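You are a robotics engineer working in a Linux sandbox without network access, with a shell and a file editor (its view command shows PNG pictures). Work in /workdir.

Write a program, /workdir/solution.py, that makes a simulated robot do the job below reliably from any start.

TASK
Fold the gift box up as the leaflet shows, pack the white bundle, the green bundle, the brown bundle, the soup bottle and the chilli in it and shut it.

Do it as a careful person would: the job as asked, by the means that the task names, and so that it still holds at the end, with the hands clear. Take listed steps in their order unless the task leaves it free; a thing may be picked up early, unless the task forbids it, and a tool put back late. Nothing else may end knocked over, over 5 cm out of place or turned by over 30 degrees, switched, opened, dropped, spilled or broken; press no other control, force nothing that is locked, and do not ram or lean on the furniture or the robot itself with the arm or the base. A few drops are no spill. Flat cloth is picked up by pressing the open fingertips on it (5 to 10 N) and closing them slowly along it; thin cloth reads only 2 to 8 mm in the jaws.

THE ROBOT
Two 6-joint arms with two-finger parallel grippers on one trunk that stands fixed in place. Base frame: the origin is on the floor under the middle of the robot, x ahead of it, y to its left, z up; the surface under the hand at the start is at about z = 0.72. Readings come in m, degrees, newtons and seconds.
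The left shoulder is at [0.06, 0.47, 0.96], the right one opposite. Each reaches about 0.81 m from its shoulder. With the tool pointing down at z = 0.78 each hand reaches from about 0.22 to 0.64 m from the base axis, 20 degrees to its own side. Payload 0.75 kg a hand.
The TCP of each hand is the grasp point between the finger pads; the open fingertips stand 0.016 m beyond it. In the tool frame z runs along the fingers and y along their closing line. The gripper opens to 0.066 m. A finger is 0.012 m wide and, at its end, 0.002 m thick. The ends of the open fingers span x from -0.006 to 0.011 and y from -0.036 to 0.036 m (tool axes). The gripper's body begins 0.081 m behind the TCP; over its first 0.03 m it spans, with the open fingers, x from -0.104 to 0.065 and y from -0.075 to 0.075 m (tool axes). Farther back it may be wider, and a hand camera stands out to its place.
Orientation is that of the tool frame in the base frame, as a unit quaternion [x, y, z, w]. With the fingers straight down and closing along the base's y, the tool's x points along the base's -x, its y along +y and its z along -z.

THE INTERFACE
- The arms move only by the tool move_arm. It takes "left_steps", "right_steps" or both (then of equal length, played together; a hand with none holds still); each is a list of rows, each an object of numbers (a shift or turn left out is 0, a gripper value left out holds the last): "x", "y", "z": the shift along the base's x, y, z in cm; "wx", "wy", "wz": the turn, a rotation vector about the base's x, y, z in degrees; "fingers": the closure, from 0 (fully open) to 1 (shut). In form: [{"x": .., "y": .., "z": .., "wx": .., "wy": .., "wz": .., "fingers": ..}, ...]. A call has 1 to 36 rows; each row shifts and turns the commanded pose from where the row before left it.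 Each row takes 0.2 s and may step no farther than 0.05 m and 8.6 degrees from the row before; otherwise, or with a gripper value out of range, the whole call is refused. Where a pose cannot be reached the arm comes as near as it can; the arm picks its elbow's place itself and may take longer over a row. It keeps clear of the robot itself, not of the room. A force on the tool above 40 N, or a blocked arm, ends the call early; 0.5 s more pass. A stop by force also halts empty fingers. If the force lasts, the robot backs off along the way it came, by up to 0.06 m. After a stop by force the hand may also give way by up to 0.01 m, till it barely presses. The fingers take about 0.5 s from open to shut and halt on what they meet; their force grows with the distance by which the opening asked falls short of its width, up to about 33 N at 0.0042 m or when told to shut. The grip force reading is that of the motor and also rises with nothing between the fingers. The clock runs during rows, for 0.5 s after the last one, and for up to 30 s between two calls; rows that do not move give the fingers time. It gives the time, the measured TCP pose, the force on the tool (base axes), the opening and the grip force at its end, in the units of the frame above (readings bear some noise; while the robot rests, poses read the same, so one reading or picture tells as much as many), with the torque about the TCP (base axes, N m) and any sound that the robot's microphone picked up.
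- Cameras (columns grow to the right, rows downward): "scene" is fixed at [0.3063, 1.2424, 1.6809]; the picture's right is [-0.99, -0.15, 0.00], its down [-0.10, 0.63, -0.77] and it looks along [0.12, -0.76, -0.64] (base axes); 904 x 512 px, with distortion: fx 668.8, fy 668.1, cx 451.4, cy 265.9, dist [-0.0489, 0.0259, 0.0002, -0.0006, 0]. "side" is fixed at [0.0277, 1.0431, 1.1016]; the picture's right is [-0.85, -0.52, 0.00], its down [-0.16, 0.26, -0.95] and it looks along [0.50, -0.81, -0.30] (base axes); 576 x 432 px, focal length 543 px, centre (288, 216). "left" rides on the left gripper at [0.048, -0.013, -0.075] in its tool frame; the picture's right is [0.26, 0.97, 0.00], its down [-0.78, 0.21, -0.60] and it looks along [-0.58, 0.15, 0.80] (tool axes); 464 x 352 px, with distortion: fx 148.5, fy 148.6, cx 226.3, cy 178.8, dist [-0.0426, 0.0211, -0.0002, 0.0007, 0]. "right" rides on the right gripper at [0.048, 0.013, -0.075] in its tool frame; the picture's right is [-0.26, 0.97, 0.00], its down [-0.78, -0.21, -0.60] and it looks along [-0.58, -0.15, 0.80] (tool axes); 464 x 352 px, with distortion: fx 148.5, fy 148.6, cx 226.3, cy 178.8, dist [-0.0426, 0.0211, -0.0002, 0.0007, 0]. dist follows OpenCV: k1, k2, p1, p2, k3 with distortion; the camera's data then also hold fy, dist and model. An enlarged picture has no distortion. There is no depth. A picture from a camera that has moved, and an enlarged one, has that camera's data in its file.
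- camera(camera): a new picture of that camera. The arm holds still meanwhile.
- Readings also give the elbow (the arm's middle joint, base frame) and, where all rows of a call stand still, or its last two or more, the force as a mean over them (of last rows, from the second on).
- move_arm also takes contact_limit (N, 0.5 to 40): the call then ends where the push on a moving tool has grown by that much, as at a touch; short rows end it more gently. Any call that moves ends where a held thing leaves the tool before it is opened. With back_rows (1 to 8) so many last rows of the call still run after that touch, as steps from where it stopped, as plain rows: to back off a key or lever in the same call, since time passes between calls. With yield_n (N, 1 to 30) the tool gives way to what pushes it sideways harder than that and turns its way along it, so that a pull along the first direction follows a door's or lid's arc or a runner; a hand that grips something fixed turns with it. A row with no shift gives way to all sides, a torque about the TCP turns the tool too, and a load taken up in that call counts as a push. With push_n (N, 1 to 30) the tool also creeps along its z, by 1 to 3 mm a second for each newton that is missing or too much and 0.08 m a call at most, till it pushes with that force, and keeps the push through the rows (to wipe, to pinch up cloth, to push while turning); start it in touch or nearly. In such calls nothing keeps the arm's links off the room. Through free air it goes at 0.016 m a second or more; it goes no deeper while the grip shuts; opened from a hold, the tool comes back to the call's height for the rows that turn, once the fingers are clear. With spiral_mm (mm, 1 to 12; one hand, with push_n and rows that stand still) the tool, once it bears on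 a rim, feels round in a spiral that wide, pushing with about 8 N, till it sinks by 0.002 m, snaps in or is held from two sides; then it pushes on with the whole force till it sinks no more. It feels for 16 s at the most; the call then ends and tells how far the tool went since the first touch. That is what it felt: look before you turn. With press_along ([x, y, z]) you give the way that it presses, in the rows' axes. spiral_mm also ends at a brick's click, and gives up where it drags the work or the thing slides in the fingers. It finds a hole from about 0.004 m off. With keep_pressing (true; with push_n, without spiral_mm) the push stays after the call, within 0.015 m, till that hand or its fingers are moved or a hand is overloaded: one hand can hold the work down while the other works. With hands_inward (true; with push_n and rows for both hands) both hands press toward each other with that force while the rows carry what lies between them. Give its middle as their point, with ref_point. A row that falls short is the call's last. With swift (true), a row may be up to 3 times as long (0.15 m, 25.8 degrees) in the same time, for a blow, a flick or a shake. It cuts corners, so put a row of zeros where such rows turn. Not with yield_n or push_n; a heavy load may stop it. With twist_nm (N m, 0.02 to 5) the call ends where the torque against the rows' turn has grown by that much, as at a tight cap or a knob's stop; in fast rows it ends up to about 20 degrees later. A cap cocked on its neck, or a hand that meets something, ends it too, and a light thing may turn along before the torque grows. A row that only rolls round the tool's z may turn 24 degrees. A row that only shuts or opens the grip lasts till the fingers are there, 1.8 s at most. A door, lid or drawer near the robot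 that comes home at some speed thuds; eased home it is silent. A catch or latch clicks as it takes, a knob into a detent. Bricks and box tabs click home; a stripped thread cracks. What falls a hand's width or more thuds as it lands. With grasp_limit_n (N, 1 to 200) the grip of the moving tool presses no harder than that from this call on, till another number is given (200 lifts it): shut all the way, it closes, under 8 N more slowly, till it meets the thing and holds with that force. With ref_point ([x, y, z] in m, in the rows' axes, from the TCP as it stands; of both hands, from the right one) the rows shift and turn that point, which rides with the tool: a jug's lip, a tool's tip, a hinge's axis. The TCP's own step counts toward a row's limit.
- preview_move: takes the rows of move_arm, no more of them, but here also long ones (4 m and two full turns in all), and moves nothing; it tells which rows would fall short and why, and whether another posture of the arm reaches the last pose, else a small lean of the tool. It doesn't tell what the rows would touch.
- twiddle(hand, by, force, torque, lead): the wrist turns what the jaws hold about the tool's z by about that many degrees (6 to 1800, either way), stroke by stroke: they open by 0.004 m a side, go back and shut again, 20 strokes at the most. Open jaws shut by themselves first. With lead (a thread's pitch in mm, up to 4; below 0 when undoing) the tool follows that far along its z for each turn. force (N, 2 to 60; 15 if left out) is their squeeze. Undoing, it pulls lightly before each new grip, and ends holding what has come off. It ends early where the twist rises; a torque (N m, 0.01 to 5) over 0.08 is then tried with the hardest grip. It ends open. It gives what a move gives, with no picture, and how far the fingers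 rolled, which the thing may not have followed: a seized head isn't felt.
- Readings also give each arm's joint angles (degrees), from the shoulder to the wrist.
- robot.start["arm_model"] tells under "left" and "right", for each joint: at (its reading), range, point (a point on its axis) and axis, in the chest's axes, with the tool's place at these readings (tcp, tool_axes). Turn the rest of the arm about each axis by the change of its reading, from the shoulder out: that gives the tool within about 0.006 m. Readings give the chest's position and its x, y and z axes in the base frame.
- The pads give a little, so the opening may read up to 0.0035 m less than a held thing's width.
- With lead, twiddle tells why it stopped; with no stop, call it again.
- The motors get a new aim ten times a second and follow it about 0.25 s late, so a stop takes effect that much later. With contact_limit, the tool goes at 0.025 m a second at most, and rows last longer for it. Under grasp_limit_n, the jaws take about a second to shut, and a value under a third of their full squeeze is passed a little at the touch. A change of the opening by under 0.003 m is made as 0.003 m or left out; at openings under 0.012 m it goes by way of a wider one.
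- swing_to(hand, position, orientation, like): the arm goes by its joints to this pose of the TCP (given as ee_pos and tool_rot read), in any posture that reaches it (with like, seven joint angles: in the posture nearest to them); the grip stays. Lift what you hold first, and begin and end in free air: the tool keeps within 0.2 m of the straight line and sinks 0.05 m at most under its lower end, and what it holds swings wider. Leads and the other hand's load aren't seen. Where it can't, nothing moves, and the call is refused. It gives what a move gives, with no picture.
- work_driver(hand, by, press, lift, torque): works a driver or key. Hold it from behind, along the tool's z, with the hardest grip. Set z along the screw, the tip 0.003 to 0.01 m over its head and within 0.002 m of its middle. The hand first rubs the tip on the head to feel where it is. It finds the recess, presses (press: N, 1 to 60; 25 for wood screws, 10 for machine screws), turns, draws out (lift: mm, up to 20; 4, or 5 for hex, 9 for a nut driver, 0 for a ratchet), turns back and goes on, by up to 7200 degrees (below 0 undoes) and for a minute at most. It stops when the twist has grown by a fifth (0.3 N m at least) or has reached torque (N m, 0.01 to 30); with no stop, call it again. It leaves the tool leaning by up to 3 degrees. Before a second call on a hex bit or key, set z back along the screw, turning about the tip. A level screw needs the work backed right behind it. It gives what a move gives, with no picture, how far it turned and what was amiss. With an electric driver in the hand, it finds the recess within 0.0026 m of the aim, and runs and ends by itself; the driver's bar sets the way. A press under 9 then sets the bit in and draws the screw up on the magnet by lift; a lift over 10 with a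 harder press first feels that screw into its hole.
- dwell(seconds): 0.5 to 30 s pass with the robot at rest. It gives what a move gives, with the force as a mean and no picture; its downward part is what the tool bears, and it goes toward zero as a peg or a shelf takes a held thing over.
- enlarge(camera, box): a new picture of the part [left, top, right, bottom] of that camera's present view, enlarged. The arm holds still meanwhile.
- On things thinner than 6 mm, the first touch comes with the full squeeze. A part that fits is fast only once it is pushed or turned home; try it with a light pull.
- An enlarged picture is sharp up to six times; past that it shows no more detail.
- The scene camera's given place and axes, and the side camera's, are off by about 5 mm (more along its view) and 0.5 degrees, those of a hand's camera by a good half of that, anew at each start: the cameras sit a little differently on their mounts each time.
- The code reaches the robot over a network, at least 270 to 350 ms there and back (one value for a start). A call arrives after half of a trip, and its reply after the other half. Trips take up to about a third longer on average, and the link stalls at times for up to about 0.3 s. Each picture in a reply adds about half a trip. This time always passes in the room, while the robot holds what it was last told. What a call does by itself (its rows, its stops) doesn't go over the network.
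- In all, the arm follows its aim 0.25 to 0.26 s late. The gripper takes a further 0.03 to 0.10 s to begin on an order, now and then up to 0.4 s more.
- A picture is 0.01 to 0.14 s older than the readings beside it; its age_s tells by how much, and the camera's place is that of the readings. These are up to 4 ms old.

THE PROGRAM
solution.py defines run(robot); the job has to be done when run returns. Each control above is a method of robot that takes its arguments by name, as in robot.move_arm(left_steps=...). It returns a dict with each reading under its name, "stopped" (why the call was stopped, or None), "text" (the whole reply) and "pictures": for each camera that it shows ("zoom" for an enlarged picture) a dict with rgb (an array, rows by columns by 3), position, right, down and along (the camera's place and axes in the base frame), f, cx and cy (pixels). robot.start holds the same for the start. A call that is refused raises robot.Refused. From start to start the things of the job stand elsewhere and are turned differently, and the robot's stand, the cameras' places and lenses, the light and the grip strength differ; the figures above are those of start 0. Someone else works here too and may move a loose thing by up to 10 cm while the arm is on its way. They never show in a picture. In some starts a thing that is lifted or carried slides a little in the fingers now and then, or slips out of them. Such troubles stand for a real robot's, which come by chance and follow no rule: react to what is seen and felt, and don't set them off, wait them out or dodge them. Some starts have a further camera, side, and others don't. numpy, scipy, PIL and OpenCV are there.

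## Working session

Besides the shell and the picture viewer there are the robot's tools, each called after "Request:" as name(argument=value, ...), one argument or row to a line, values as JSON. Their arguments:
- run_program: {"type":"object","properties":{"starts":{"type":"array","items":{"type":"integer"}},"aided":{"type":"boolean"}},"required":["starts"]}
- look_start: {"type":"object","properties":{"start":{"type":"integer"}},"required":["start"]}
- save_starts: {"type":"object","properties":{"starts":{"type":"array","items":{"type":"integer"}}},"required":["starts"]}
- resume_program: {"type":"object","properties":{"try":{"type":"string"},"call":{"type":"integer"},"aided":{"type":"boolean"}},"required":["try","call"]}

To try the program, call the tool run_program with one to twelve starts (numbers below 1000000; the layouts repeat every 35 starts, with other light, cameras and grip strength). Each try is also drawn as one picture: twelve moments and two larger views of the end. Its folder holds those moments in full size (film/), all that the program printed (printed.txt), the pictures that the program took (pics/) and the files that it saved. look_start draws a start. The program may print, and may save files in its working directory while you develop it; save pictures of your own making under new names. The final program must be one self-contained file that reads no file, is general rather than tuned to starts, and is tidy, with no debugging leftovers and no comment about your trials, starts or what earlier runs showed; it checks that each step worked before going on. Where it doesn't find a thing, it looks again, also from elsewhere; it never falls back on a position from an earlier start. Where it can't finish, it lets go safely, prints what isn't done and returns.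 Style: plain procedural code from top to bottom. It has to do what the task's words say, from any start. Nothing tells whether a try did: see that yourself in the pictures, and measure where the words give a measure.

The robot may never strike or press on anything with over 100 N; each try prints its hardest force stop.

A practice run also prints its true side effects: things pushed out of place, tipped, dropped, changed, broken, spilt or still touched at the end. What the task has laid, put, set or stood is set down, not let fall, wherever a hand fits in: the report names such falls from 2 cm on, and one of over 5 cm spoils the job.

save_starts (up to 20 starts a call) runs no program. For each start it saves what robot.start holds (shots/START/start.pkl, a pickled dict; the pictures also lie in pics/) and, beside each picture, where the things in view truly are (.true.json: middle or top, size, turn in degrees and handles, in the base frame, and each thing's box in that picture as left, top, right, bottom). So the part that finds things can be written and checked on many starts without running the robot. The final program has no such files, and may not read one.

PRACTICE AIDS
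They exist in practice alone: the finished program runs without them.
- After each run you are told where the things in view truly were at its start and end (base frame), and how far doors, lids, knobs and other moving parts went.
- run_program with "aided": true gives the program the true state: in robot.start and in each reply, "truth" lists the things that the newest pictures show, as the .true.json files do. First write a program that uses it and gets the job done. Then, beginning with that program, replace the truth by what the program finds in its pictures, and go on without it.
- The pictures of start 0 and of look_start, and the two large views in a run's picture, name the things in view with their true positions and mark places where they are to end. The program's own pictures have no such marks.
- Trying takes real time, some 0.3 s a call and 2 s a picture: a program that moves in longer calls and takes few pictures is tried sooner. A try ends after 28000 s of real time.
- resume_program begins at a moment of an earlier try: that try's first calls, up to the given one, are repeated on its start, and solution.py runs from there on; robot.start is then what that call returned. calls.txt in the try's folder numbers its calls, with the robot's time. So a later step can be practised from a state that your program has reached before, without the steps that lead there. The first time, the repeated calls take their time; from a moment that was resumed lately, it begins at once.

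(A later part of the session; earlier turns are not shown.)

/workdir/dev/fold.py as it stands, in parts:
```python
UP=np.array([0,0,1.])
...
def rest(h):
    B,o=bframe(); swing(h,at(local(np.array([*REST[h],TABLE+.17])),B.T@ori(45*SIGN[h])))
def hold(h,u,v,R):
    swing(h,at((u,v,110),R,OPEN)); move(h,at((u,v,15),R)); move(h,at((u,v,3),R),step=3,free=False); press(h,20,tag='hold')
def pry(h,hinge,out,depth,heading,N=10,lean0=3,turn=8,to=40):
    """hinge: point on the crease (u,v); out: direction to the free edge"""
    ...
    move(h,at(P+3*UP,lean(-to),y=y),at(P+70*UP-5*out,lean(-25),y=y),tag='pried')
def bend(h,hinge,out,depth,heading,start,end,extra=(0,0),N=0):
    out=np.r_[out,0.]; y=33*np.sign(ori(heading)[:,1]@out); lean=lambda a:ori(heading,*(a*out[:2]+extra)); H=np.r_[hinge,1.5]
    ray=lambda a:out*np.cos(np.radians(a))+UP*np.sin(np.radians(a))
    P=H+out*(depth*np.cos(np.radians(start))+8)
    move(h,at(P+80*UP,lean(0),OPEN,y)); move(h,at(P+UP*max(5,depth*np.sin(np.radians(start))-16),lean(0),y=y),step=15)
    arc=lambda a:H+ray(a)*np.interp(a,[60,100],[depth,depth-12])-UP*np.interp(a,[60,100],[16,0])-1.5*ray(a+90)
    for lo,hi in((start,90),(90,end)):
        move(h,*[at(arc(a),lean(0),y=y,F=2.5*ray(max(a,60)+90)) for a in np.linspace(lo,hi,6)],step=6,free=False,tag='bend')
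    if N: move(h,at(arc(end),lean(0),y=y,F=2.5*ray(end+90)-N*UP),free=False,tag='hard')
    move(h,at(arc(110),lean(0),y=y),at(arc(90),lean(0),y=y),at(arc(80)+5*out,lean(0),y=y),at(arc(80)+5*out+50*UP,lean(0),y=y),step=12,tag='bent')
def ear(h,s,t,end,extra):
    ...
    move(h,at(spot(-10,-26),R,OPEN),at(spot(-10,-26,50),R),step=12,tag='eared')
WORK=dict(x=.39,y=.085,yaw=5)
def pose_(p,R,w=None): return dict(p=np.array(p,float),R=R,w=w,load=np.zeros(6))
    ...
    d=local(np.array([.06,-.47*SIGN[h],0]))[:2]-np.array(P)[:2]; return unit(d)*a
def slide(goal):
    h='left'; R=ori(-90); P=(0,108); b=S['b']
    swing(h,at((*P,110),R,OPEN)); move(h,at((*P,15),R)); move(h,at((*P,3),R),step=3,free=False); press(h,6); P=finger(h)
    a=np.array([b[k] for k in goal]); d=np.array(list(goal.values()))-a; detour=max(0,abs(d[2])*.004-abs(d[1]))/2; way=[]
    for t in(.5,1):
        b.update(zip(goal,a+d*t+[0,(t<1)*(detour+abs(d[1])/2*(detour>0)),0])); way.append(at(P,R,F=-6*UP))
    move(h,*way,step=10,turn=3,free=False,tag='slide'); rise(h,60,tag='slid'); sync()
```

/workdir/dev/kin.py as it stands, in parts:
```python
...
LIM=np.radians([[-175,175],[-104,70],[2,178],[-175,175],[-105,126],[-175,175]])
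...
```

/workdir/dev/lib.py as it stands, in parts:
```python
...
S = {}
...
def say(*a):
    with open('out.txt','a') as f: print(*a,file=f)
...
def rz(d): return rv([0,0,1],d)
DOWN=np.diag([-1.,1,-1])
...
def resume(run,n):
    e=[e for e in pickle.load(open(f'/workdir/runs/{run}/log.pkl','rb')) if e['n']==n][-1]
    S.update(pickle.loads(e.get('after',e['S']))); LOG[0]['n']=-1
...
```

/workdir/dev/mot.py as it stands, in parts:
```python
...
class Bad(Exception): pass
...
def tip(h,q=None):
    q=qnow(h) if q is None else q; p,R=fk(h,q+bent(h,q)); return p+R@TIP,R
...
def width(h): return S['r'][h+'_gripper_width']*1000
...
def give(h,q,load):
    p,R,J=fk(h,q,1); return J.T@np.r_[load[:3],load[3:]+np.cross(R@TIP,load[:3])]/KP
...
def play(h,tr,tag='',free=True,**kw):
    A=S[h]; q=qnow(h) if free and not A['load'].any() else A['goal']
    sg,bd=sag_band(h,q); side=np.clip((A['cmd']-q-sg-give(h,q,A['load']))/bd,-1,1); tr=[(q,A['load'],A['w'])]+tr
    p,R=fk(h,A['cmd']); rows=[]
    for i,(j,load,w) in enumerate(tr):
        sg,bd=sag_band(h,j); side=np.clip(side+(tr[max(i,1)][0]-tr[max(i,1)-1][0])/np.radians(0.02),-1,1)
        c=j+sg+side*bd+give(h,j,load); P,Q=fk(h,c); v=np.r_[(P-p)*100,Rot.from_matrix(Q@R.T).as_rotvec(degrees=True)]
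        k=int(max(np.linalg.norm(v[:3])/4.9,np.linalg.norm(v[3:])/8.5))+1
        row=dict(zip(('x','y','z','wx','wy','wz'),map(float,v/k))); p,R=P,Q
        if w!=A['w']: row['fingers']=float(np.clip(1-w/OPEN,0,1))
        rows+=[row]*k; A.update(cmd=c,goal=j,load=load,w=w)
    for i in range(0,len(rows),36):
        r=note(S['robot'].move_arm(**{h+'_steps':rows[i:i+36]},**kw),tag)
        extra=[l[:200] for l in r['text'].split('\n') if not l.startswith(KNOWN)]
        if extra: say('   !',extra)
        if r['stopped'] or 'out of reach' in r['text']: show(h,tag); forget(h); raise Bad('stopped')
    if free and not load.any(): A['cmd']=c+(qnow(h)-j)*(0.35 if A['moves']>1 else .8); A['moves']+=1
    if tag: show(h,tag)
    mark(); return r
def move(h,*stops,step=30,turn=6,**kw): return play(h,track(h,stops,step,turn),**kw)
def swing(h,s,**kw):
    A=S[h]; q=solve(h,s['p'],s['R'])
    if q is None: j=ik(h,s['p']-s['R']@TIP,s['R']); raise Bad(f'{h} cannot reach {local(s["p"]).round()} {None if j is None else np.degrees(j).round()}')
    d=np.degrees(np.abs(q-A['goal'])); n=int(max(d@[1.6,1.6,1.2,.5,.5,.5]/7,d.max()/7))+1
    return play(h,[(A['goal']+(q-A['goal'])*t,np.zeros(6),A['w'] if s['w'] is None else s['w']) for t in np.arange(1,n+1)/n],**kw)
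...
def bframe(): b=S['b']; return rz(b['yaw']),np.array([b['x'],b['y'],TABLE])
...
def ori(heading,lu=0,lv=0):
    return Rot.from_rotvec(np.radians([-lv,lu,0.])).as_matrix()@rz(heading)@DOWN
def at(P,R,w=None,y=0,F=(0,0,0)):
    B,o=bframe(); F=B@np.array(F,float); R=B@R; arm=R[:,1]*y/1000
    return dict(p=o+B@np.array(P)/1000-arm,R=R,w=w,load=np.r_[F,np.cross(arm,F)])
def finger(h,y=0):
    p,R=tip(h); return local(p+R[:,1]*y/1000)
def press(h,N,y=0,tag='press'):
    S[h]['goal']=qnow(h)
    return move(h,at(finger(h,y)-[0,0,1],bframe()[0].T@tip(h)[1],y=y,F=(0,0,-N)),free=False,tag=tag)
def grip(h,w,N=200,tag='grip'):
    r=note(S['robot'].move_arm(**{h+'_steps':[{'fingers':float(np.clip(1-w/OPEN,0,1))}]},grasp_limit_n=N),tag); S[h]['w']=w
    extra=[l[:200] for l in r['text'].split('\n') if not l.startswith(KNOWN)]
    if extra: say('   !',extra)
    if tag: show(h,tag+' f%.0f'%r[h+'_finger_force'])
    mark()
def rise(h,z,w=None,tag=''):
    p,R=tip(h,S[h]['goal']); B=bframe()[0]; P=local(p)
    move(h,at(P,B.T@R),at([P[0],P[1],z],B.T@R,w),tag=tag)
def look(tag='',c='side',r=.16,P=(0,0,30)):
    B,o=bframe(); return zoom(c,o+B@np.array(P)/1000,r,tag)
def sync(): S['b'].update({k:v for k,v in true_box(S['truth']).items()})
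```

```bash
cd /workdir; dev/last 3 480
```

```text
/workdir/runs/022_start9
right side 10
   grip ang 0.1 w 60.0 f 8.8 Fz 28 inner -5.6 4.4 outer 54.3 -1.79
   lift ang 7.3 w 59.7 f 7.8 Fz 17 inner -5.9 4.5 outer 53.9 -1.96
   open ang 0.1 w 65.4 f 0.0 Fz 18 inner -6.5 4.7 outer 58.7 6.07
   grip ang 0.1 w 58.9 f 9.0 Fz 22 inner -4.4 4.2 outer 54.4 -1.79
   12 ang 16.8 w 58.1 f 8.6 Fz 17 inner -4.9 4.9 outer 53.5 -2.47
   24 ang 29.5 w 57.4 f 7.9 Fz 17 inner -5.3 5.4 outer 53.0 -2.62
   32 ang 11.5 w 39.1 f 0.1 Fz 13 inner 2.8 5.3 outer 39.7 13.78
   end ang 11.4 w 65.7 f 0.0 Fz 1 inner 6.2 74.4 outer 70.7 -13.05
left side 12
   grip ang -0.0 w 56.6 f 9.1 Fz 28 inner -6.0 4.8 outer 50.5 -1.90
   lift ang 7.5 w 56.2 f 8.5 Fz 26 inner -5.1 5.2 outer 51.2 -1.88
   open ang 0.4 w 65.4 f 0.0 Fz 30 inner -5.8 5.1 outer 59.5 5.61
   grip ang 0.4 w 54.0 f 9.4 Fz 14 inner -3.0 4.9 outer 50.9 -2.19
   12 ang 15.9 w 53.6 f 9.7 Fz 26 inner -3.4 5.0 outer 50.5 -1.74
   24 ang 28.0 w 52.8 f 9.7 Fz 28 inner -3.5 5.2 outer 50.1 -1.25
   32 ang 34.6 w 50.5 f 7.5 Fz 30 inner -1.2 5.3 outer 50.0 -1.15
   40 ang 42.2 w 50.2 f 9.7 Fz 31 inner -1.4 5.6 outer 49.8 -0.83
   end ang 17.8 w 66.1 f 0.0 Fz -1 inner -2.9 73.9 outer 60.6 -18.01
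right wing 10
   grip ang 0.0 w 54.7 f 8.7 Fz 26 inner -10.7 4.8 outer 43.9 -1.76
   lift ang 8.1 w 54.3 f 9.6 Fz 19 inner -10.8 4.8 outer 43.6 -1.69
   open ang 0.3 w 58.1 f 0.0 Fz 18 inner -11.2 5.1 outer 46.8 5.02
   grip ang 0.3 w 54.3 f 9.1 Fz 26 inner -9.8 4.8 outer 44.4 -1.92
   12 ang 0.4 w 41.8 f 0.0 Fz 20 inner -10.4 5.5 outer 30.7 8.93
   20 ang 0.4 w 10.6 f 0.1 Fz 13 inner -7.1 5.8 outer 3.0 4.43
   end ang 0.4 w 66.1 f 0.1 Fz 0 inner -7.6 74.6 outer 58.5 0.68
flap 8
   grip ang 0.1 w 49.8 f 7.9 Fz 29 inner -6.7 4.9 outer 43.1 -1.69
   lift ang 7.7 w 49.4 f 8.9 Fz 24 inner -6.4 5.2 outer 43.1 -1.64
   open ang 0.8 w 56.6 f 0.0 Fz 34 inner -7.0 5.0 outer 49.5 4.53
   grip ang 0.8 w 47.5 f 5.0 Fz 13 inner -4.2 5.0 outer 43.2 -2.12
   12 ang 16.5 w 46.7 f 7.5 Fz 28 inner -3.7 5.4 outer 43.2 -2.02
   24 ang 28.8 w 46.0 f 5.2 Fz 30 inner -3.8 5.6 outer 42.9 -1.95
   32 ang 37.0 w 45.2 f 9.3 Fz 35 inner -3.7 5.9 outer 42.6 -1.87
   ! ['stops so far: 1, the hardest at 40 N', 'stopped in row 4 (left hand): the force on the tool passed its limit at 40 N (the readings are from after the stop); the commanded pose is now the measur
73  L(29 303 20.1) e(1 2 -0) f(-3.3 -0.3 -15) Fz6 w43  398 90 722 y13 t0 Flap42 RS11 LS18
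Traceback (most recent call last):
  File "solution.py", line 322, in diag
    move(h,at(P,lean(-a),y=y,F=-24*UP),turn=3,free=False); log(a)
    ~~~~^^^^^^^^^^^^^^^^^^^^^^^^^^^^^^^^^^^^^^^^^^^^^^^^^
  File "solution.py", line 226, in move
    def move(h,*stops,step=30,turn=6,**kw): return play(h,track(h,stops,step,turn),**kw)
                                                   ~~~~^^^^^^^^^^^^^^^^^^^^^^^^^^^^^^^^^
  File "solution.py", line 222, in play
    if r['stopped'] or 'out of reach' in r['text']: show(h,tag); forget(h); raise Bad('stopped')
                                                                            ^^^^^^^^^^^^^^^^^^^^
<run_path>.Bad: stopped
```

```bash
cd /workdir/dev; python3 - <<'E'
s=open('fold.py').read()
a=s.index('def pry'); b=s.index('def bend')
s=s[:a]+'''def pry(h,hinge,out,depth,heading,to=36,extra=(0,0)):
    out=np.r_[out,0.]; k=-np.sign(ori(heading)[:,1]@out)/2; lean=lambda a:ori(0,*(a*out[:2]))@DOWN.T@ori(heading,*extra); w=depth+9; inset=4
    for attempt in range(6):
        sync(); P=np.r_[hinge,0]-out*inset; R=lean(2.6)
        swing(h,at(P+80*UP,R,w,k*w)); move(h,at(P+25*UP,R,y=k*w)); move(h,at(P+10*UP,R,y=k*w),step=8)
        move(h,at(P+3*UP,R,y=k*w),step=2,free=False); press(h,20,k*w,tag=''); grip(h,0,10,tag=''); d=width(h)-depth; y=k*width(h); P=finger(h,y)
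        say('   pry',hinge,'over %.1f'%d,P.round(1),finger(h,-y).round(1)); ok=False
        if -1<d<5 or S.get('dry'):
            R=lean(-to); move(h,*[at(P,lean(-a),y=y,F=-21*UP) for a in np.linspace(0,to,14)],free=False,tag='pry'); ok=width(h)>depth-7
        else: inset-=np.clip(d-2,-3,3)
        move(h,at(P,R,w,y,F=-10*UP),at(P+8*UP,R,y=y),at(P+70*UP,lean(-15),y=y),tag='pried')
        if ok: sync(); return
    raise Bad('pry')
'''+s[b:]
a=s.index('def slide')
s=s[:a]+'''def slide(goal):
    h='left'; R=ori(-90); b=S['b']
    for attempt in range(4):
        sync(); P=(0,108); a=np.array([b[k] for k in goal]); d=np.array(list(goal.values()))-a
        if np.hypot(*d[:2])<.006 and abs(d[2])<2.5: return
        swing(h,at((*P,70),R,OPEN)); move(h,at((*P,15),R)); move(h,at((*P,3),R),step=3,free=False); press(h,14,tag=''); P=finger(h)
        n=2*int(np.ceil(abs(d[2])/8)) if abs(d[2])>2 else 1; way=[]
        for i in range(1,n+1):
            b.update(zip(goal,a+d*i/n+[0,.05*((n-i)%2),0])); way.append(at(P,R,F=-14*UP))
        move(h,*way,step=12,turn=3,free=False,tag='slide')
        move(h,at(P+(P-finger(h))*[1,1,0],R,F=-14*UP),step=5,free=False,tag='slide'); press(h,0,tag=''); rise(h,60,tag='slid')
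'''
s=s.replace('WORK=dict(x=.39,y=.085,yaw=5)','WORK=dict(x=.393,y=.085,yaw=5)')
open('fold.py','w').write(s)
s=open('mot.py').read()
s=s.replace("c=j+sg+side*bd+give(h,j,load);","c=np.clip(j+sg+side*bd+give(h,j,load),LIM[:,0]+.01,LIM[:,1]-.01);")
open('mot.py','w').write(s)
E
cat > e8.py <<'E'
def main(robot):
    resume('017_start9',17); sync()
    slide(WORK)
    if S.get('dry'): S['truth']['gift box'].update(centre=[.393,.085,.72],yaw=5); sync()
    pry('left',(101.5,45),(1,0),53.5,-90); pry('left',(-101.5,0),(-1,0),53.5,-90)
    for s,n in((-1,'left side'),(1,'right side')):
        rest('left'); hold('right',(40,-50)[s>0],-55,ori(90,(-10,0)[s>0],-25)); sync()
        swing('left',at((s*120,40,90),ori(-90,0,10)))
        bend('left',(s*101.5,(20,40)[s>0]),(s,0),53.5,-90,S['b'][n],140,(0,10),10); sync(); look()
        if s<0: rise('right',110)
    if S.get('dry'): S['b'].update({'left side':80,'right side':80})
    ear('left',1,1,22,(0,5)); look()
E
./mk fold.py e8.py; python3 dry.py 9 017_start9 17
```

```text
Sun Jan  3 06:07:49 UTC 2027
dry ok, t=245
```

Request:
resume_program(
  try="017_start9",
  call=17,
  aided=true,
)

```text
start 9: the program ran to its end; ended at 260 s after 85 calls; force stops 0; side effects: gift box is still touched; picture: runs/023_start9/film.png
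truly, at the start (base frame, m): gift box middle [0.399, 0.111, 0.721], turned 15.0 degrees; white bundle middle [0.467, -0.145, 0.73], turned -7.0 degrees; gift box inside top [0.398, 0.113, 0.723], turned 15.0 degrees; green bundle middle [0.341, -0.219, 0.73], turned -3.0 degrees; brown bundle middle [0.313, -0.306, 0.73], turned 2.0 degrees; soup bottle middle [0.552, -0.236, 0.732], turned 88.0 degrees; chilli middle [0.517, -0.355, 0.733], turned 4.0 degrees; gift box left front ear middle [0.303, -0.026, 0.721], turned to -0.0 degrees (shut 90.0, open 0.0); gift box left side middle [0.275, 0.078, 0.721], turned to 0.0 degrees (shut 90.0, open 0.0); gift box front wall middle [0.427, 0.007, 0.721], turned to -0.0 degrees (shut 90.0, open 0.0); gift box wall top middle [0.435, -0.022, 0.721], turned to -0.0 degrees (shut 90.0, open 0.0); gift box inner wall middle [0.442, -0.05, 0.721], turned to -0.0 degrees (shut 90.0, open 0.0); gift box left back ear middle [0.247, 0.182, 0.721], turned to 0.0 degrees (shut 90.0, open 0.0); gift box back wall middle [0.37, 0.216, 0.721], turned to -0.0 degrees (shut 90.0, open 0.0); gift box right front ear middle [0.55, 0.041, 0.721], turned to -0.0 degrees (shut 90.0, open 0.0); gift box right side middle [0.522, 0.145, 0.721], turned to 0.0 degrees (shut 90.0, open 0.0)
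truly, at the end (base frame, m): gift box middle [0.397, 0.087, 0.721], turned 8.0 degrees; white bundle middle [0.36, -0.388, 0.73], turned -7.0 degrees; gift box inside top [0.397, 0.089, 0.723], turned 8.0 degrees; green bundle middle [0.341, -0.219, 0.73], turned -3.0 degrees; brown bundle middle [0.313, -0.306, 0.73], turned 2.0 degrees; soup bottle middle [0.552, -0.236, 0.732], turned 88.0 degrees; chilli middle [0.517, -0.355, 0.733], turned 4.0 degrees; gift box front wall middle [0.412, -0.02, 0.722], turned to 0.9 degrees (shut 90.0, open 0.0); gift box left front ear middle [0.305, -0.034, 0.747], turned to -0.6 degrees (shut 90.0, open 0.0); gift box left side middle [0.29, 0.072, 0.747], turned to 76.1 degrees (shut 90.0, open 0.0); gift box right side middle [0.504, 0.103, 0.747], turned to 76.5 degrees (shut 90.0, open 0.0); gift box right back ear middle [0.489, 0.209, 0.747], turned to -0.5 degrees (shut 90.0, open 0.0); gift box wall top middle [0.416, -0.049, 0.722], turned to 0.0 degrees (shut 90.0, open 0.0); gift box inner wall middle [0.421, -0.079, 0.723], turned to -0.0 degrees (shut 90.0, open 0.0); gift box back wall middle [0.382, 0.195, 0.721], turned to -0.0 degrees (shut 90.0, open 0.0); gift box right front ear middle [0.52, -0.004, 0.747], turned to -1.6 degrees (shut 90.0, open 0.0)
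truly, parts that move: gift box left front ear turns from 90 (shut) to 0 (open) degrees: -0 at the start, -10.6 to -0 on the way, -0.6 at the end; gift box left side turns from 90 (shut) to 0 (open) degrees: 0 at the start, 0 to 140.5 on the way, 76.1 at the end; gift box front wall turns from 90 (shut) to 0 (open) degrees: -0 at the start, -0 to 0.9 on the way, 0.9 at the end; gift box wall top turns from 90 (shut) to 0 (open) degrees: -0 at the start, -0 to -0 on the way, 0 at the end; gift box inner wall turns from 90 (shut) to 0 (open) degrees: -0 at the start, -0 to -0 on the way, -0 at the end; gift box left back ear turns from 90 (shut) to 0 (open) degrees: 0 at the start, -10.5 to 0 on the way, -0.6 at the end; gift box back wall turns from 90 (shut) to 0 (open) degrees: -0 at the start, -3.5 to 0.1 on the way, -0 at the end; gift box right front ear turns from 90 (shut) to 0 (open) degrees: -0 at the start, -9.5 to -0 on the way, -1.6 at the end
```

```bash
cd /workdir; dev/last 3 480
```

```text
/workdir/runs/023_start9
22 slide L(8 121 5.1) e(8 13 0) f(-1.1 -3.4 -15) Fz21 w66  410 92 721 y10 t0 
23 slide L(5 109 5.1) e(13 13 0) f(-1.9 -3.7 -16) Fz18 w66  408 80 722 y10 t0 
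25 slid L(5 109 59.8) e(0 0 -0) f(-0.2 0.1 0) Fz-2 w66  408 79 722 y10 t0 
30 slide L(10 122 4.9) e(9 14 -0) f(-2.2 -2.9 -14) Fz18 w66  407 91 721 y7 t0 
31 slide L(5 107 5.0) e(12 14 0) f(-2.2 -3.4 -15) Fz17 w66  402 76 722 y6 t0 
33 slid L(7 106 60.0) e(2 -1 0) f(0.1 -0.3 -1) Fz-1 w66   
38 slide L(2 105 5.2) e(1 -3 0) f(-0.8 1.3 -13) Fz7 w66  397 81 722 y6 t0 
39 slide L(0 107 5.2) e(0 -3 0) f(-0.4 1.2 -13) Fz8 w66  396 83 722 y6 t0 
41 slid L(1 108 59.4) e(1 0 -1) f(-0.8 0.6 2) Fz-2 w66   
   pry (101.5, 45) over 3.9 [100.5  43.7   4.2] [157.9  43.6   1.5]
48 pry L(114 45 13.5) e(-10 1 -8) f(1.2 0.1 -16) Fz9 w26  401 83 721 y6 t0 RS4
49 pried L(129 44 81.8) e(1 1 0) f(-0.9 0.6 1) Fz1 w63  396 84 722 y7 t0 
   pry (101.5, 45) over 1.2 [102.5  41.6   4.3] [157.1  41.4   1.7]
56 pry L(125 43 20.6) e(0 1 0) f(-1.1 0.8 -19) Fz16 w50  397 84 721 y7 t0 RS42
57 pried L(130 43 81.4) e(1 2 0) f(-0.5 0.3 -0) Fz1 w63  393 85 722 y7 t0 RS17
   pry (-101.5, 0) over 2.4 [-97.2  -1.8   5.1] [-153.    -1.8    2.3]
64 pry L(-122 -3 20.4) e(-2 -1 -1) f(0.3 0.4 -20) Fz28 w50  392 84 721 y7 t0 LS39
65 pried L(-126 -3 81.9) e(-2 -1 -0) f(0.5 -0.4 -1) Fz-2 w62  395 84 722 y7 t0 LS16
71 hold R(44 -53 10.5) e(0 0 -0) f(1.8 2.0 -22) Fz19 w65  397 87 721 y8 t0 RS17
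75 bend L(-69 18 42.4) e(1 -2 0) f(1.8 1.3 1) Fz0 w66  398 86 721 y7 t0 LS89
76 bend L(-39 17 31.3) e(-2 -3 2) f(2.3 -0.3 -4) Fz8 w66   LS136 LF-2 LB-2
77 hard L(-37 17 29.4) e(0 -3 0) f(1.3 1.0 -11) Fz12 w66   LS140 LF-11 LB-10
78 bent L(-83 20 89.7) e(0 0 -0) f(0.0 0.1 0) Fz-2 w66   LS76 LF-1 LB-1
85 hold R(-48 -53 5.4) e(1 0 1) f(1.0 1.6 -22) Fz19 w66  398 87 721 y7 t0 
89 bend L(70 40 43.2) e(0 0 1) f(-2.4 -0.1 -1) Fz-1 w66  398 87 721 y8 t0 RS90
90 bend L(41 40 32.0) e(3 0 3) f(-1.2 -1.1 -5) Fz7 w66  397 87 721 y8 t0 RS136 RF-2 RB-2
91 hard L(39 40 30.3) e(1 0 1) f(-1.5 -0.2 -13) Fz10 w66   RS140 RF-10 RB-10
92 bent L(84 40 89.3) e(0 0 -1) f(-0.5 0.5 1) Fz-1 w66   RS76 RF-2 RB-2
96 ear L(124 117 32.9) e(10 10 1) f(-1.3 -1.8 -1) Fz2 w65  397 87 723 y8 t1 F1 B-4 RS109 RB14
97 ear L(118 57 34.3) e(7 5 2) f(-0.0 -1.5 -2) Fz2 w65  397 87 721 y8 t0 RS125 RF-2
99 pinch L(110 56 35.2) e(7 4 3) f(-0.9 -0.6 -2) Fz-1 w52   RS127
101 eared L(101 50 82.2) e(-1 -2 0) f(0.3 0.1 -0) Fz-1 w66   RS76
```

```bash
cd /workdir/dev; python3 - <<'E'
s=open('fold.py').read()
a=s.index('def ear'); b=s.index('WORK=')
s=s[:a]+'''def ear(h,s,t,end,heading):
    n=('left','right')[s>0]; sync(); b=S['b']; a=np.radians(b[n+' side']); e0=b[n+(' front ear',' back ear')[t>0]]
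    def spot(e,z,w=None,du=1):
        Z=rz(s*t*e); return at(np.array([s*(101.5+du),t*78.2,z])+Z@[0,t*36,0],Z@ori(heading),w)
    du=45*np.cos(a)
    swing(h,spot(e0,95,34,du)); move(h,spot(e0,36,34,du),step=15); move(h,spot(e0,36,24)); grip(h,0,25)
    move(h,*[spot(e,36) for e in np.linspace(e0,90,14)],turn=8,free=False,tag='twist')
    move(h,*[spot(e,36) for e in np.linspace(90,end,10)],turn=8,free=False,tag='twist')
    move(h,*[spot(e,36) for e in np.linspace(end,92,10)],turn=8,free=False,tag='back')
    grip(h,30,tag=''); move(h,spot(92,95),tag='eared')
def shift(h,goal):
    P=finger(h); R=bframe()[0].T@tip(h)[1]; S['b'].update(goal)
    move(h,at(P,R,F=-14*UP),step=10,free=False); move(h,at(P+(P-finger(h))*[1,1,0],R,F=-14*UP),step=5,free=False,tag='shift'); press(h,20); sync()
'''+s[b:]
s=s.replace("for a in np.linspace(0,to,14)]","for a in np.linspace(0,to,19)]")
open('fold.py','w').write(s)
E
cat > e8.py <<'E'
def main(robot):
    resume('023_start9',93); sync()
    rise('right',110); hold('right',0,-140,ori(90,0,-15))
    ear('left',1,1,150,-90); ear('left',-1,1,160,90); look()
    rise('right',110); rest('right')
    hold('left',0,125,ori(-90,0,10)); shift('left',dict(x=.385,y=.015,yaw=0))
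    if S.get('dry'): S['truth']['gift box'].update(centre=[.385,.015,.72],yaw=3); sync()
    ear('right',1,-1,150,90); ear('right',-1,-1,150,-90); look()
    pry('right',(0,-141.5),(0,-1),51.8,0); look()
E
./mk fold.py e8.py; python3 dry.py 9 023_start9 93
```

```text
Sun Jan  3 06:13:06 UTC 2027Traceback (most recent call last):
  File "/workdir/dev/dry.py", line 28, in <module>
    G['S']['dry']=True; r=Dry(); G['run'](r); print('dry ok, t=%.0f'%r.r['t'])
                                 ~~~~~~~~^^^
  File "<string>", line 51, in run
  File "<string>", line 327, in main
  File "<string>", line 299, in ear
  File "<string>", line 226, in move
  File "<string>", line 203, in track
Bad: right cannot reach [ 81. -49.  36.] [47. 70. 27.  0. 83. 97.]
```

```bash
cd /workdir/dev; sed -i 's/dict(x=.385,y=.015,yaw=0)/dict(x=.38,y=.0,yaw=-2)/; s/centre=\[.385,.015,.72\],yaw=3/centre=[.38,.0,.72],yaw=2/' e8.py; ./mk fold.py e8.py; python3 dry.py 9 023_start9 93
```

```text
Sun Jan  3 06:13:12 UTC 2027
dry ok, t=390
```

Request:
resume_program(
  try="023_start9",
  call=93,
  aided=true,
)

```text
start 9: the program ran to its end; ended at 494 s after 96 calls; force stops 0; side effects: gift box back is still touched; gift box lid is still touched; picture: runs/024_start9/film.png
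truly, at the start (base frame, m): gift box middle [0.399, 0.111, 0.721], turned 15.0 degrees; white bundle middle [0.467, -0.145, 0.73], turned -7.0 degrees; gift box inside top [0.398, 0.113, 0.723], turned 15.0 degrees; green bundle middle [0.341, -0.219, 0.73], turned -3.0 degrees; brown bundle middle [0.313, -0.306, 0.73], turned 2.0 degrees; soup bottle middle [0.552, -0.236, 0.732], turned 88.0 degrees; chilli middle [0.517, -0.355, 0.733], turned 4.0 degrees; gift box left front ear middle [0.303, -0.026, 0.721], turned to -0.0 degrees (shut 90.0, open 0.0); gift box left side middle [0.275, 0.078, 0.721], turned to 0.0 degrees (shut 90.0, open 0.0); gift box front wall middle [0.427, 0.007, 0.721], turned to -0.0 degrees (shut 90.0, open 0.0); gift box wall top middle [0.435, -0.022, 0.721], turned to -0.0 degrees (shut 90.0, open 0.0); gift box inner wall middle [0.442, -0.05, 0.721], turned to -0.0 degrees (shut 90.0, open 0.0); gift box left back ear middle [0.247, 0.182, 0.721], turned to 0.0 degrees (shut 90.0, open 0.0); gift box back wall middle [0.37, 0.216, 0.721], turned to -0.0 degrees (shut 90.0, open 0.0); gift box right front ear middle [0.55, 0.041, 0.721], turned to -0.0 degrees (shut 90.0, open 0.0); gift box right side middle [0.522, 0.145, 0.721], turned to 0.0 degrees (shut 90.0, open 0.0)
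truly, at the end (base frame, m): gift box middle [0.398, -0.001, 0.722], turned 4.0 degrees; white bundle middle [0.36, -0.388, 0.73], turned -7.0 degrees; gift box inside top [0.398, 0.001, 0.723], turned 4.0 degrees; green bundle middle [0.34, -0.223, 0.73], turned -5.0 degrees; brown bundle middle [0.313, -0.306, 0.73], turned 2.0 degrees; soup bottle middle [0.552, -0.236, 0.732], turned 88.0 degrees; chilli middle [0.517, -0.355, 0.733], turned 4.0 degrees; gift box back wall middle [0.391, 0.107, 0.721], turned to -0.0 degrees (shut 90.0, open 0.0); gift box lid middle [0.385, 0.21, 0.722], turned to 0.1 degrees (shut 90.0, open 0.0); gift box left back ear middle [0.313, 0.076, 0.755], turned to 83.1 degrees (shut 90.0, open 0.0); gift box right back ear middle [0.472, 0.088, 0.754], turned to 78.2 degrees (shut 90.0, open 0.0); gift box inner wall middle [0.408, -0.168, 0.722], turned to 0.2 degrees (shut 90.0, open 0.0); gift box wall top middle [0.406, -0.139, 0.722], turned to -0.2 degrees (shut 90.0, open 0.0); gift box front wall middle [0.405, -0.109, 0.722], turned to -0.0 degrees (shut 90.0, open 0.0); gift box right front ear middle [0.482, -0.08, 0.754], turned to 79.2 degrees (shut 90.0, open 0.0); gift box left front ear middle [0.322, -0.093, 0.754], turned to 72.2 degrees (shut 90.0, open 0.0)
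truly, parts that move: gift box left front ear turns from 90 (shut) to 0 (open) degrees: -0 at the start, -10.6 to 134.3 on the way, 72.2 at the end; gift box left side turns from 90 (shut) to 0 (open) degrees: 0 at the start, 0 to 140.5 on the way, 74.8 at the end; gift box front wall turns from 90 (shut) to 0 (open) degrees: -0 at the start, -1.5 to 0.5 on the way, -0 at the end; gift box wall top turns from 90 (shut) to 0 (open) degrees: -0 at the start, -0.3 to 0.4 on the way, -0.2 at the end; gift box inner wall turns from 90 (shut) to 0 (open) degrees: -0 at the start, -0 to 0.8 on the way, 0.2 at the end; gift box left back ear turns from 90 (shut) to 0 (open) degrees: 0 at the start, -10.5 to 154.9 on the way, 83.1 at the end; gift box back wall turns from 90 (shut) to 0 (open) degrees: -0 at the start, -1.8 to 0.4 on the way, -0 at the end; gift box right front ear turns from 90 (shut) to 0 (open) degrees: -0 at the start, -9.5 to 149.7 on the way, 79.2 at the end
```

```bash
cd /workdir; dev/last 3 480
```

```text
/workdir/runs/024_start9
98 hold R(0 -138 4.2) e(0 0 0) f(0.6 0.7 -21) Fz20 w65  398 88 722 y8 t0 
102 grip f33 L(104 114 36.0) e(0 0 -0) f(-0.1 0.1 0) Fz0 w2   RS90 RB-1
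103 twist L(65 77 36.4) e(-1 -1 0) f(-0.2 0.5 0) Fz1 w2   RB89
104 twist L(83 44 36.4) e(-1 -3 0) f(-0.5 1.1 1) Fz1 w2   F-2 I1 LS76 RB149
105 back L(65 75 36.4) e(-2 -2 0) f(-0.7 1.2 1) Fz0 w2   F-1 RB92
107 eared L(67 77 95.6) e(1 0 1) f(-0.2 0.1 -0) Fz-2 w30   RS77 LS76 RB78
111 grip f31 L(-102 114 36.2) e(1 -1 0) f(-0.1 -0.4 -1) Fz1 w2   LS89 LB-1
112 twist L(-66 79 36.1) e(1 1 0) f(-0.5 0.4 1) Fz2 w2   F-1 LS90 RB78 LB89
113 twist L(-87 47 36.3) e(3 2 0) f(-1.1 0.0 0) Fz1 w2   LS88 LB155
114 back L(-66 77 36.4) e(0 0 0) f(-0.3 0.4 0) Fz-2 w2  397 88 722 y8 t0 LS89 LB92
116 eared L(-67 76 95.2) e(0 -1 0) f(0.0 0.3 -0) Fz-2 w30   LS76 LB83
123 hold L(0 124 6.1) e(0 0 1) f(0.3 -0.5 -22) Fz23 w66  398 88 722 y8 t0 RS77
125 shift L(4 125 5.8) e(15 17 -0) f(-1.4 -4.3 -15) Fz19 w66  386 2 722 y-1 t0 RS76
126 press L(4 124 5.8) e(0 0 1) f(0.7 -0.7 -22) Fz22 w65   
130 grip f30 R(102 -114 35.5) e(-1 0 -1) f(-0.5 -0.6 1) Fz0 w2   RS90 RF-2
131 twist R(67 -79 35.8) e(0 -1 -0) f(0.4 0.6 -0) Fz2 w2  386 2 721 y-1 t0 RF90
132 twist R(85 -49 35.6) e(0 -2 -0) f(1.3 1.7 -1) Fz1 w2  386 2 722 y-1 t0 RS89 RF150
133 back R(67 -78 35.5) e(0 -1 -0) f(0.1 0.3 0) Fz1 w2  386 2 721 y-1 t0 RS90 RF92
135 eared R(67 -76 95.0) e(1 0 -0) f(-0.8 -0.9 1) Fz-2 w30   RS77 RF79
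139 grip f25 R(-103 -114 36.0) e(0 0 0) f(-0.1 -0.2 0) Fz0 w2  386 2 722 y-1 t0 LS89
140 twist R(-67 -79 35.7) e(0 -1 -0) f(-0.2 -0.3 1) Fz3 w2  386 2 721 y-1 t0 LS90 LF90
141 twist R(-56 -63 36.4) e(29 -16 0) f(-5.5 1.8 1) Fz0 w2  401 0 722 y4 t0 B-2 Lid1 LS89 LF134
142 back R(-49 -86 37.4) e(17 -9 1) f(-2.4 2.3 -2) Fz0 w2  398 0 722 y3 t0 LS88 LF88
144 eared R(-66 -77 94.1) e(0 0 -1) f(-0.4 -0.6 1) Fz-1 w30  397 0 722 y3 t0 LS75 LF72
   pry (0, -141.5) over 8.6 [  -0.8 -138.     3.1] [  -0.6 -198.3    0.5]
152 pried R(-1 -166 80.6) e(-1 1 -0) f(0.1 -0.3 0) Fz1 w62   RF79
   pry (0, -141.5) over 8.2 [   1.1 -141.1    3.3] [   1.1 -201.     0.6]
159 pried R(2 -169 81.3) e(1 1 0) f(-0.9 -0.7 0) Fz0 w62  398 0 722 y3 t0 
   pry (0, -141.5) over 4.1 [   0.1 -144.5    3.1] [   0.4 -200.3    0.6]
166 pry R(-6 -156 4.0) e(-6 11 -16) f(-0.8 -3.1 -9) Fz10 w0  397 -2 722 y3 t0 
167 pried R(1 -173 80.3) e(1 -2 0) f(-0.5 0.0 0) Fz-2 w61  398 -1 722 y3 t0 
   pry (0, -141.5) over 6.7 [  -0.4 -144.7    2.8] [  -0.3 -203.2    0.3]
174 pried R(-2 -171 80.4) e(-1 2 0) f(-0.7 -1.1 1) Fz0 w62   
   pry (0, -141.5) over 1.0 [  -0.  -147.3    3. ] [   0.5 -200.     0.4]
181 pry R(-4 -159 3.8) e(-4 9 -15) f(-1.3 -2.9 -9) Fz9 w0   
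182 pried R(1 -174 80.3) e(1 -1 1) f(-0.7 -0.2 0) Fz-1 w61  398 -1 722 y4 t0 
   pry (0, -141.5) over 7.9 [  -0.2 -146.1    3.1] [   0.4 -205.7    0.4]
189 pried R(-1 -173 80.0) e(-1 2 -1) f(-0.3 -0.6 1) Fz1 w60   
Traceback (most recent call last):
  File "solution.py", line 51, in run
    try: main(robot)
         ~~~~^^^^^^^
  File "solution.py", line 328, in main
    pry('right',(0,-141.5),(0,-1),51.8,0); look()
    ~~~^^^^^^^^^^^^^^^^^^^^^^^^^^^^^^^^^^
  File "solution.py", line 281, in pry
    raise Bad('pry')
<run_path>.Bad: pry
```

```bash
cd /workdir && ls && ls dev runs tmp | head -150 && cat dev/mk dev/last
```

```text
__pycache__
dev
pics
runs
shots
solution.py
start0
tmp
dev:
box.py
cal.py
dry.py
e1.py
e2.py
e3.py
e4.py
e5.py
e6.py
e7.py
e8.py
fold.py
kin.py
last
lib.py
lib0.py
mk
mont.py
mot.py
mot0.py
plot.py
top.py

runs:
002_start0
003_start9
004_start9
005_start3
005_start7
005_start9
006_start7
006_start8
006_start9
007_start9
008_start9
009_start9
010_start9
011_start9
012_start9
013_start9
014_start9
015_start9
016_start9
017_start9
018_start9
019_start9
020_start9
021_start9
022_start9
023_start9
024_start9

tmp:
D.pkl
cals.pkl
leaf.png
log.pkl
m.png
m2.png
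out.txt
rect.png
rect.py
sc0.png
sc1.png
t.py
#!/bin/bash
cd /workdir/dev; cat lib.py kin.py box.py mot.py "$@" > ../solution.py; python3 -m py_compile ../solution.py; date
#!/bin/bash
# last [cols width]: the newest run's log and a montage of its zooms
d=$(ls -d /workdir/runs/* | tail -1); echo $d; cut -c1-200 $d/out.txt | tail -${N:-80}; tail -5 $d/printed.txt
ls $d/pics/*_zoom.png >/dev/null 2>&1 && python3 /workdir/dev/mont.py ${1:-3} ${2:-480} g=0.8 $d/pics/*_zoom.png
```

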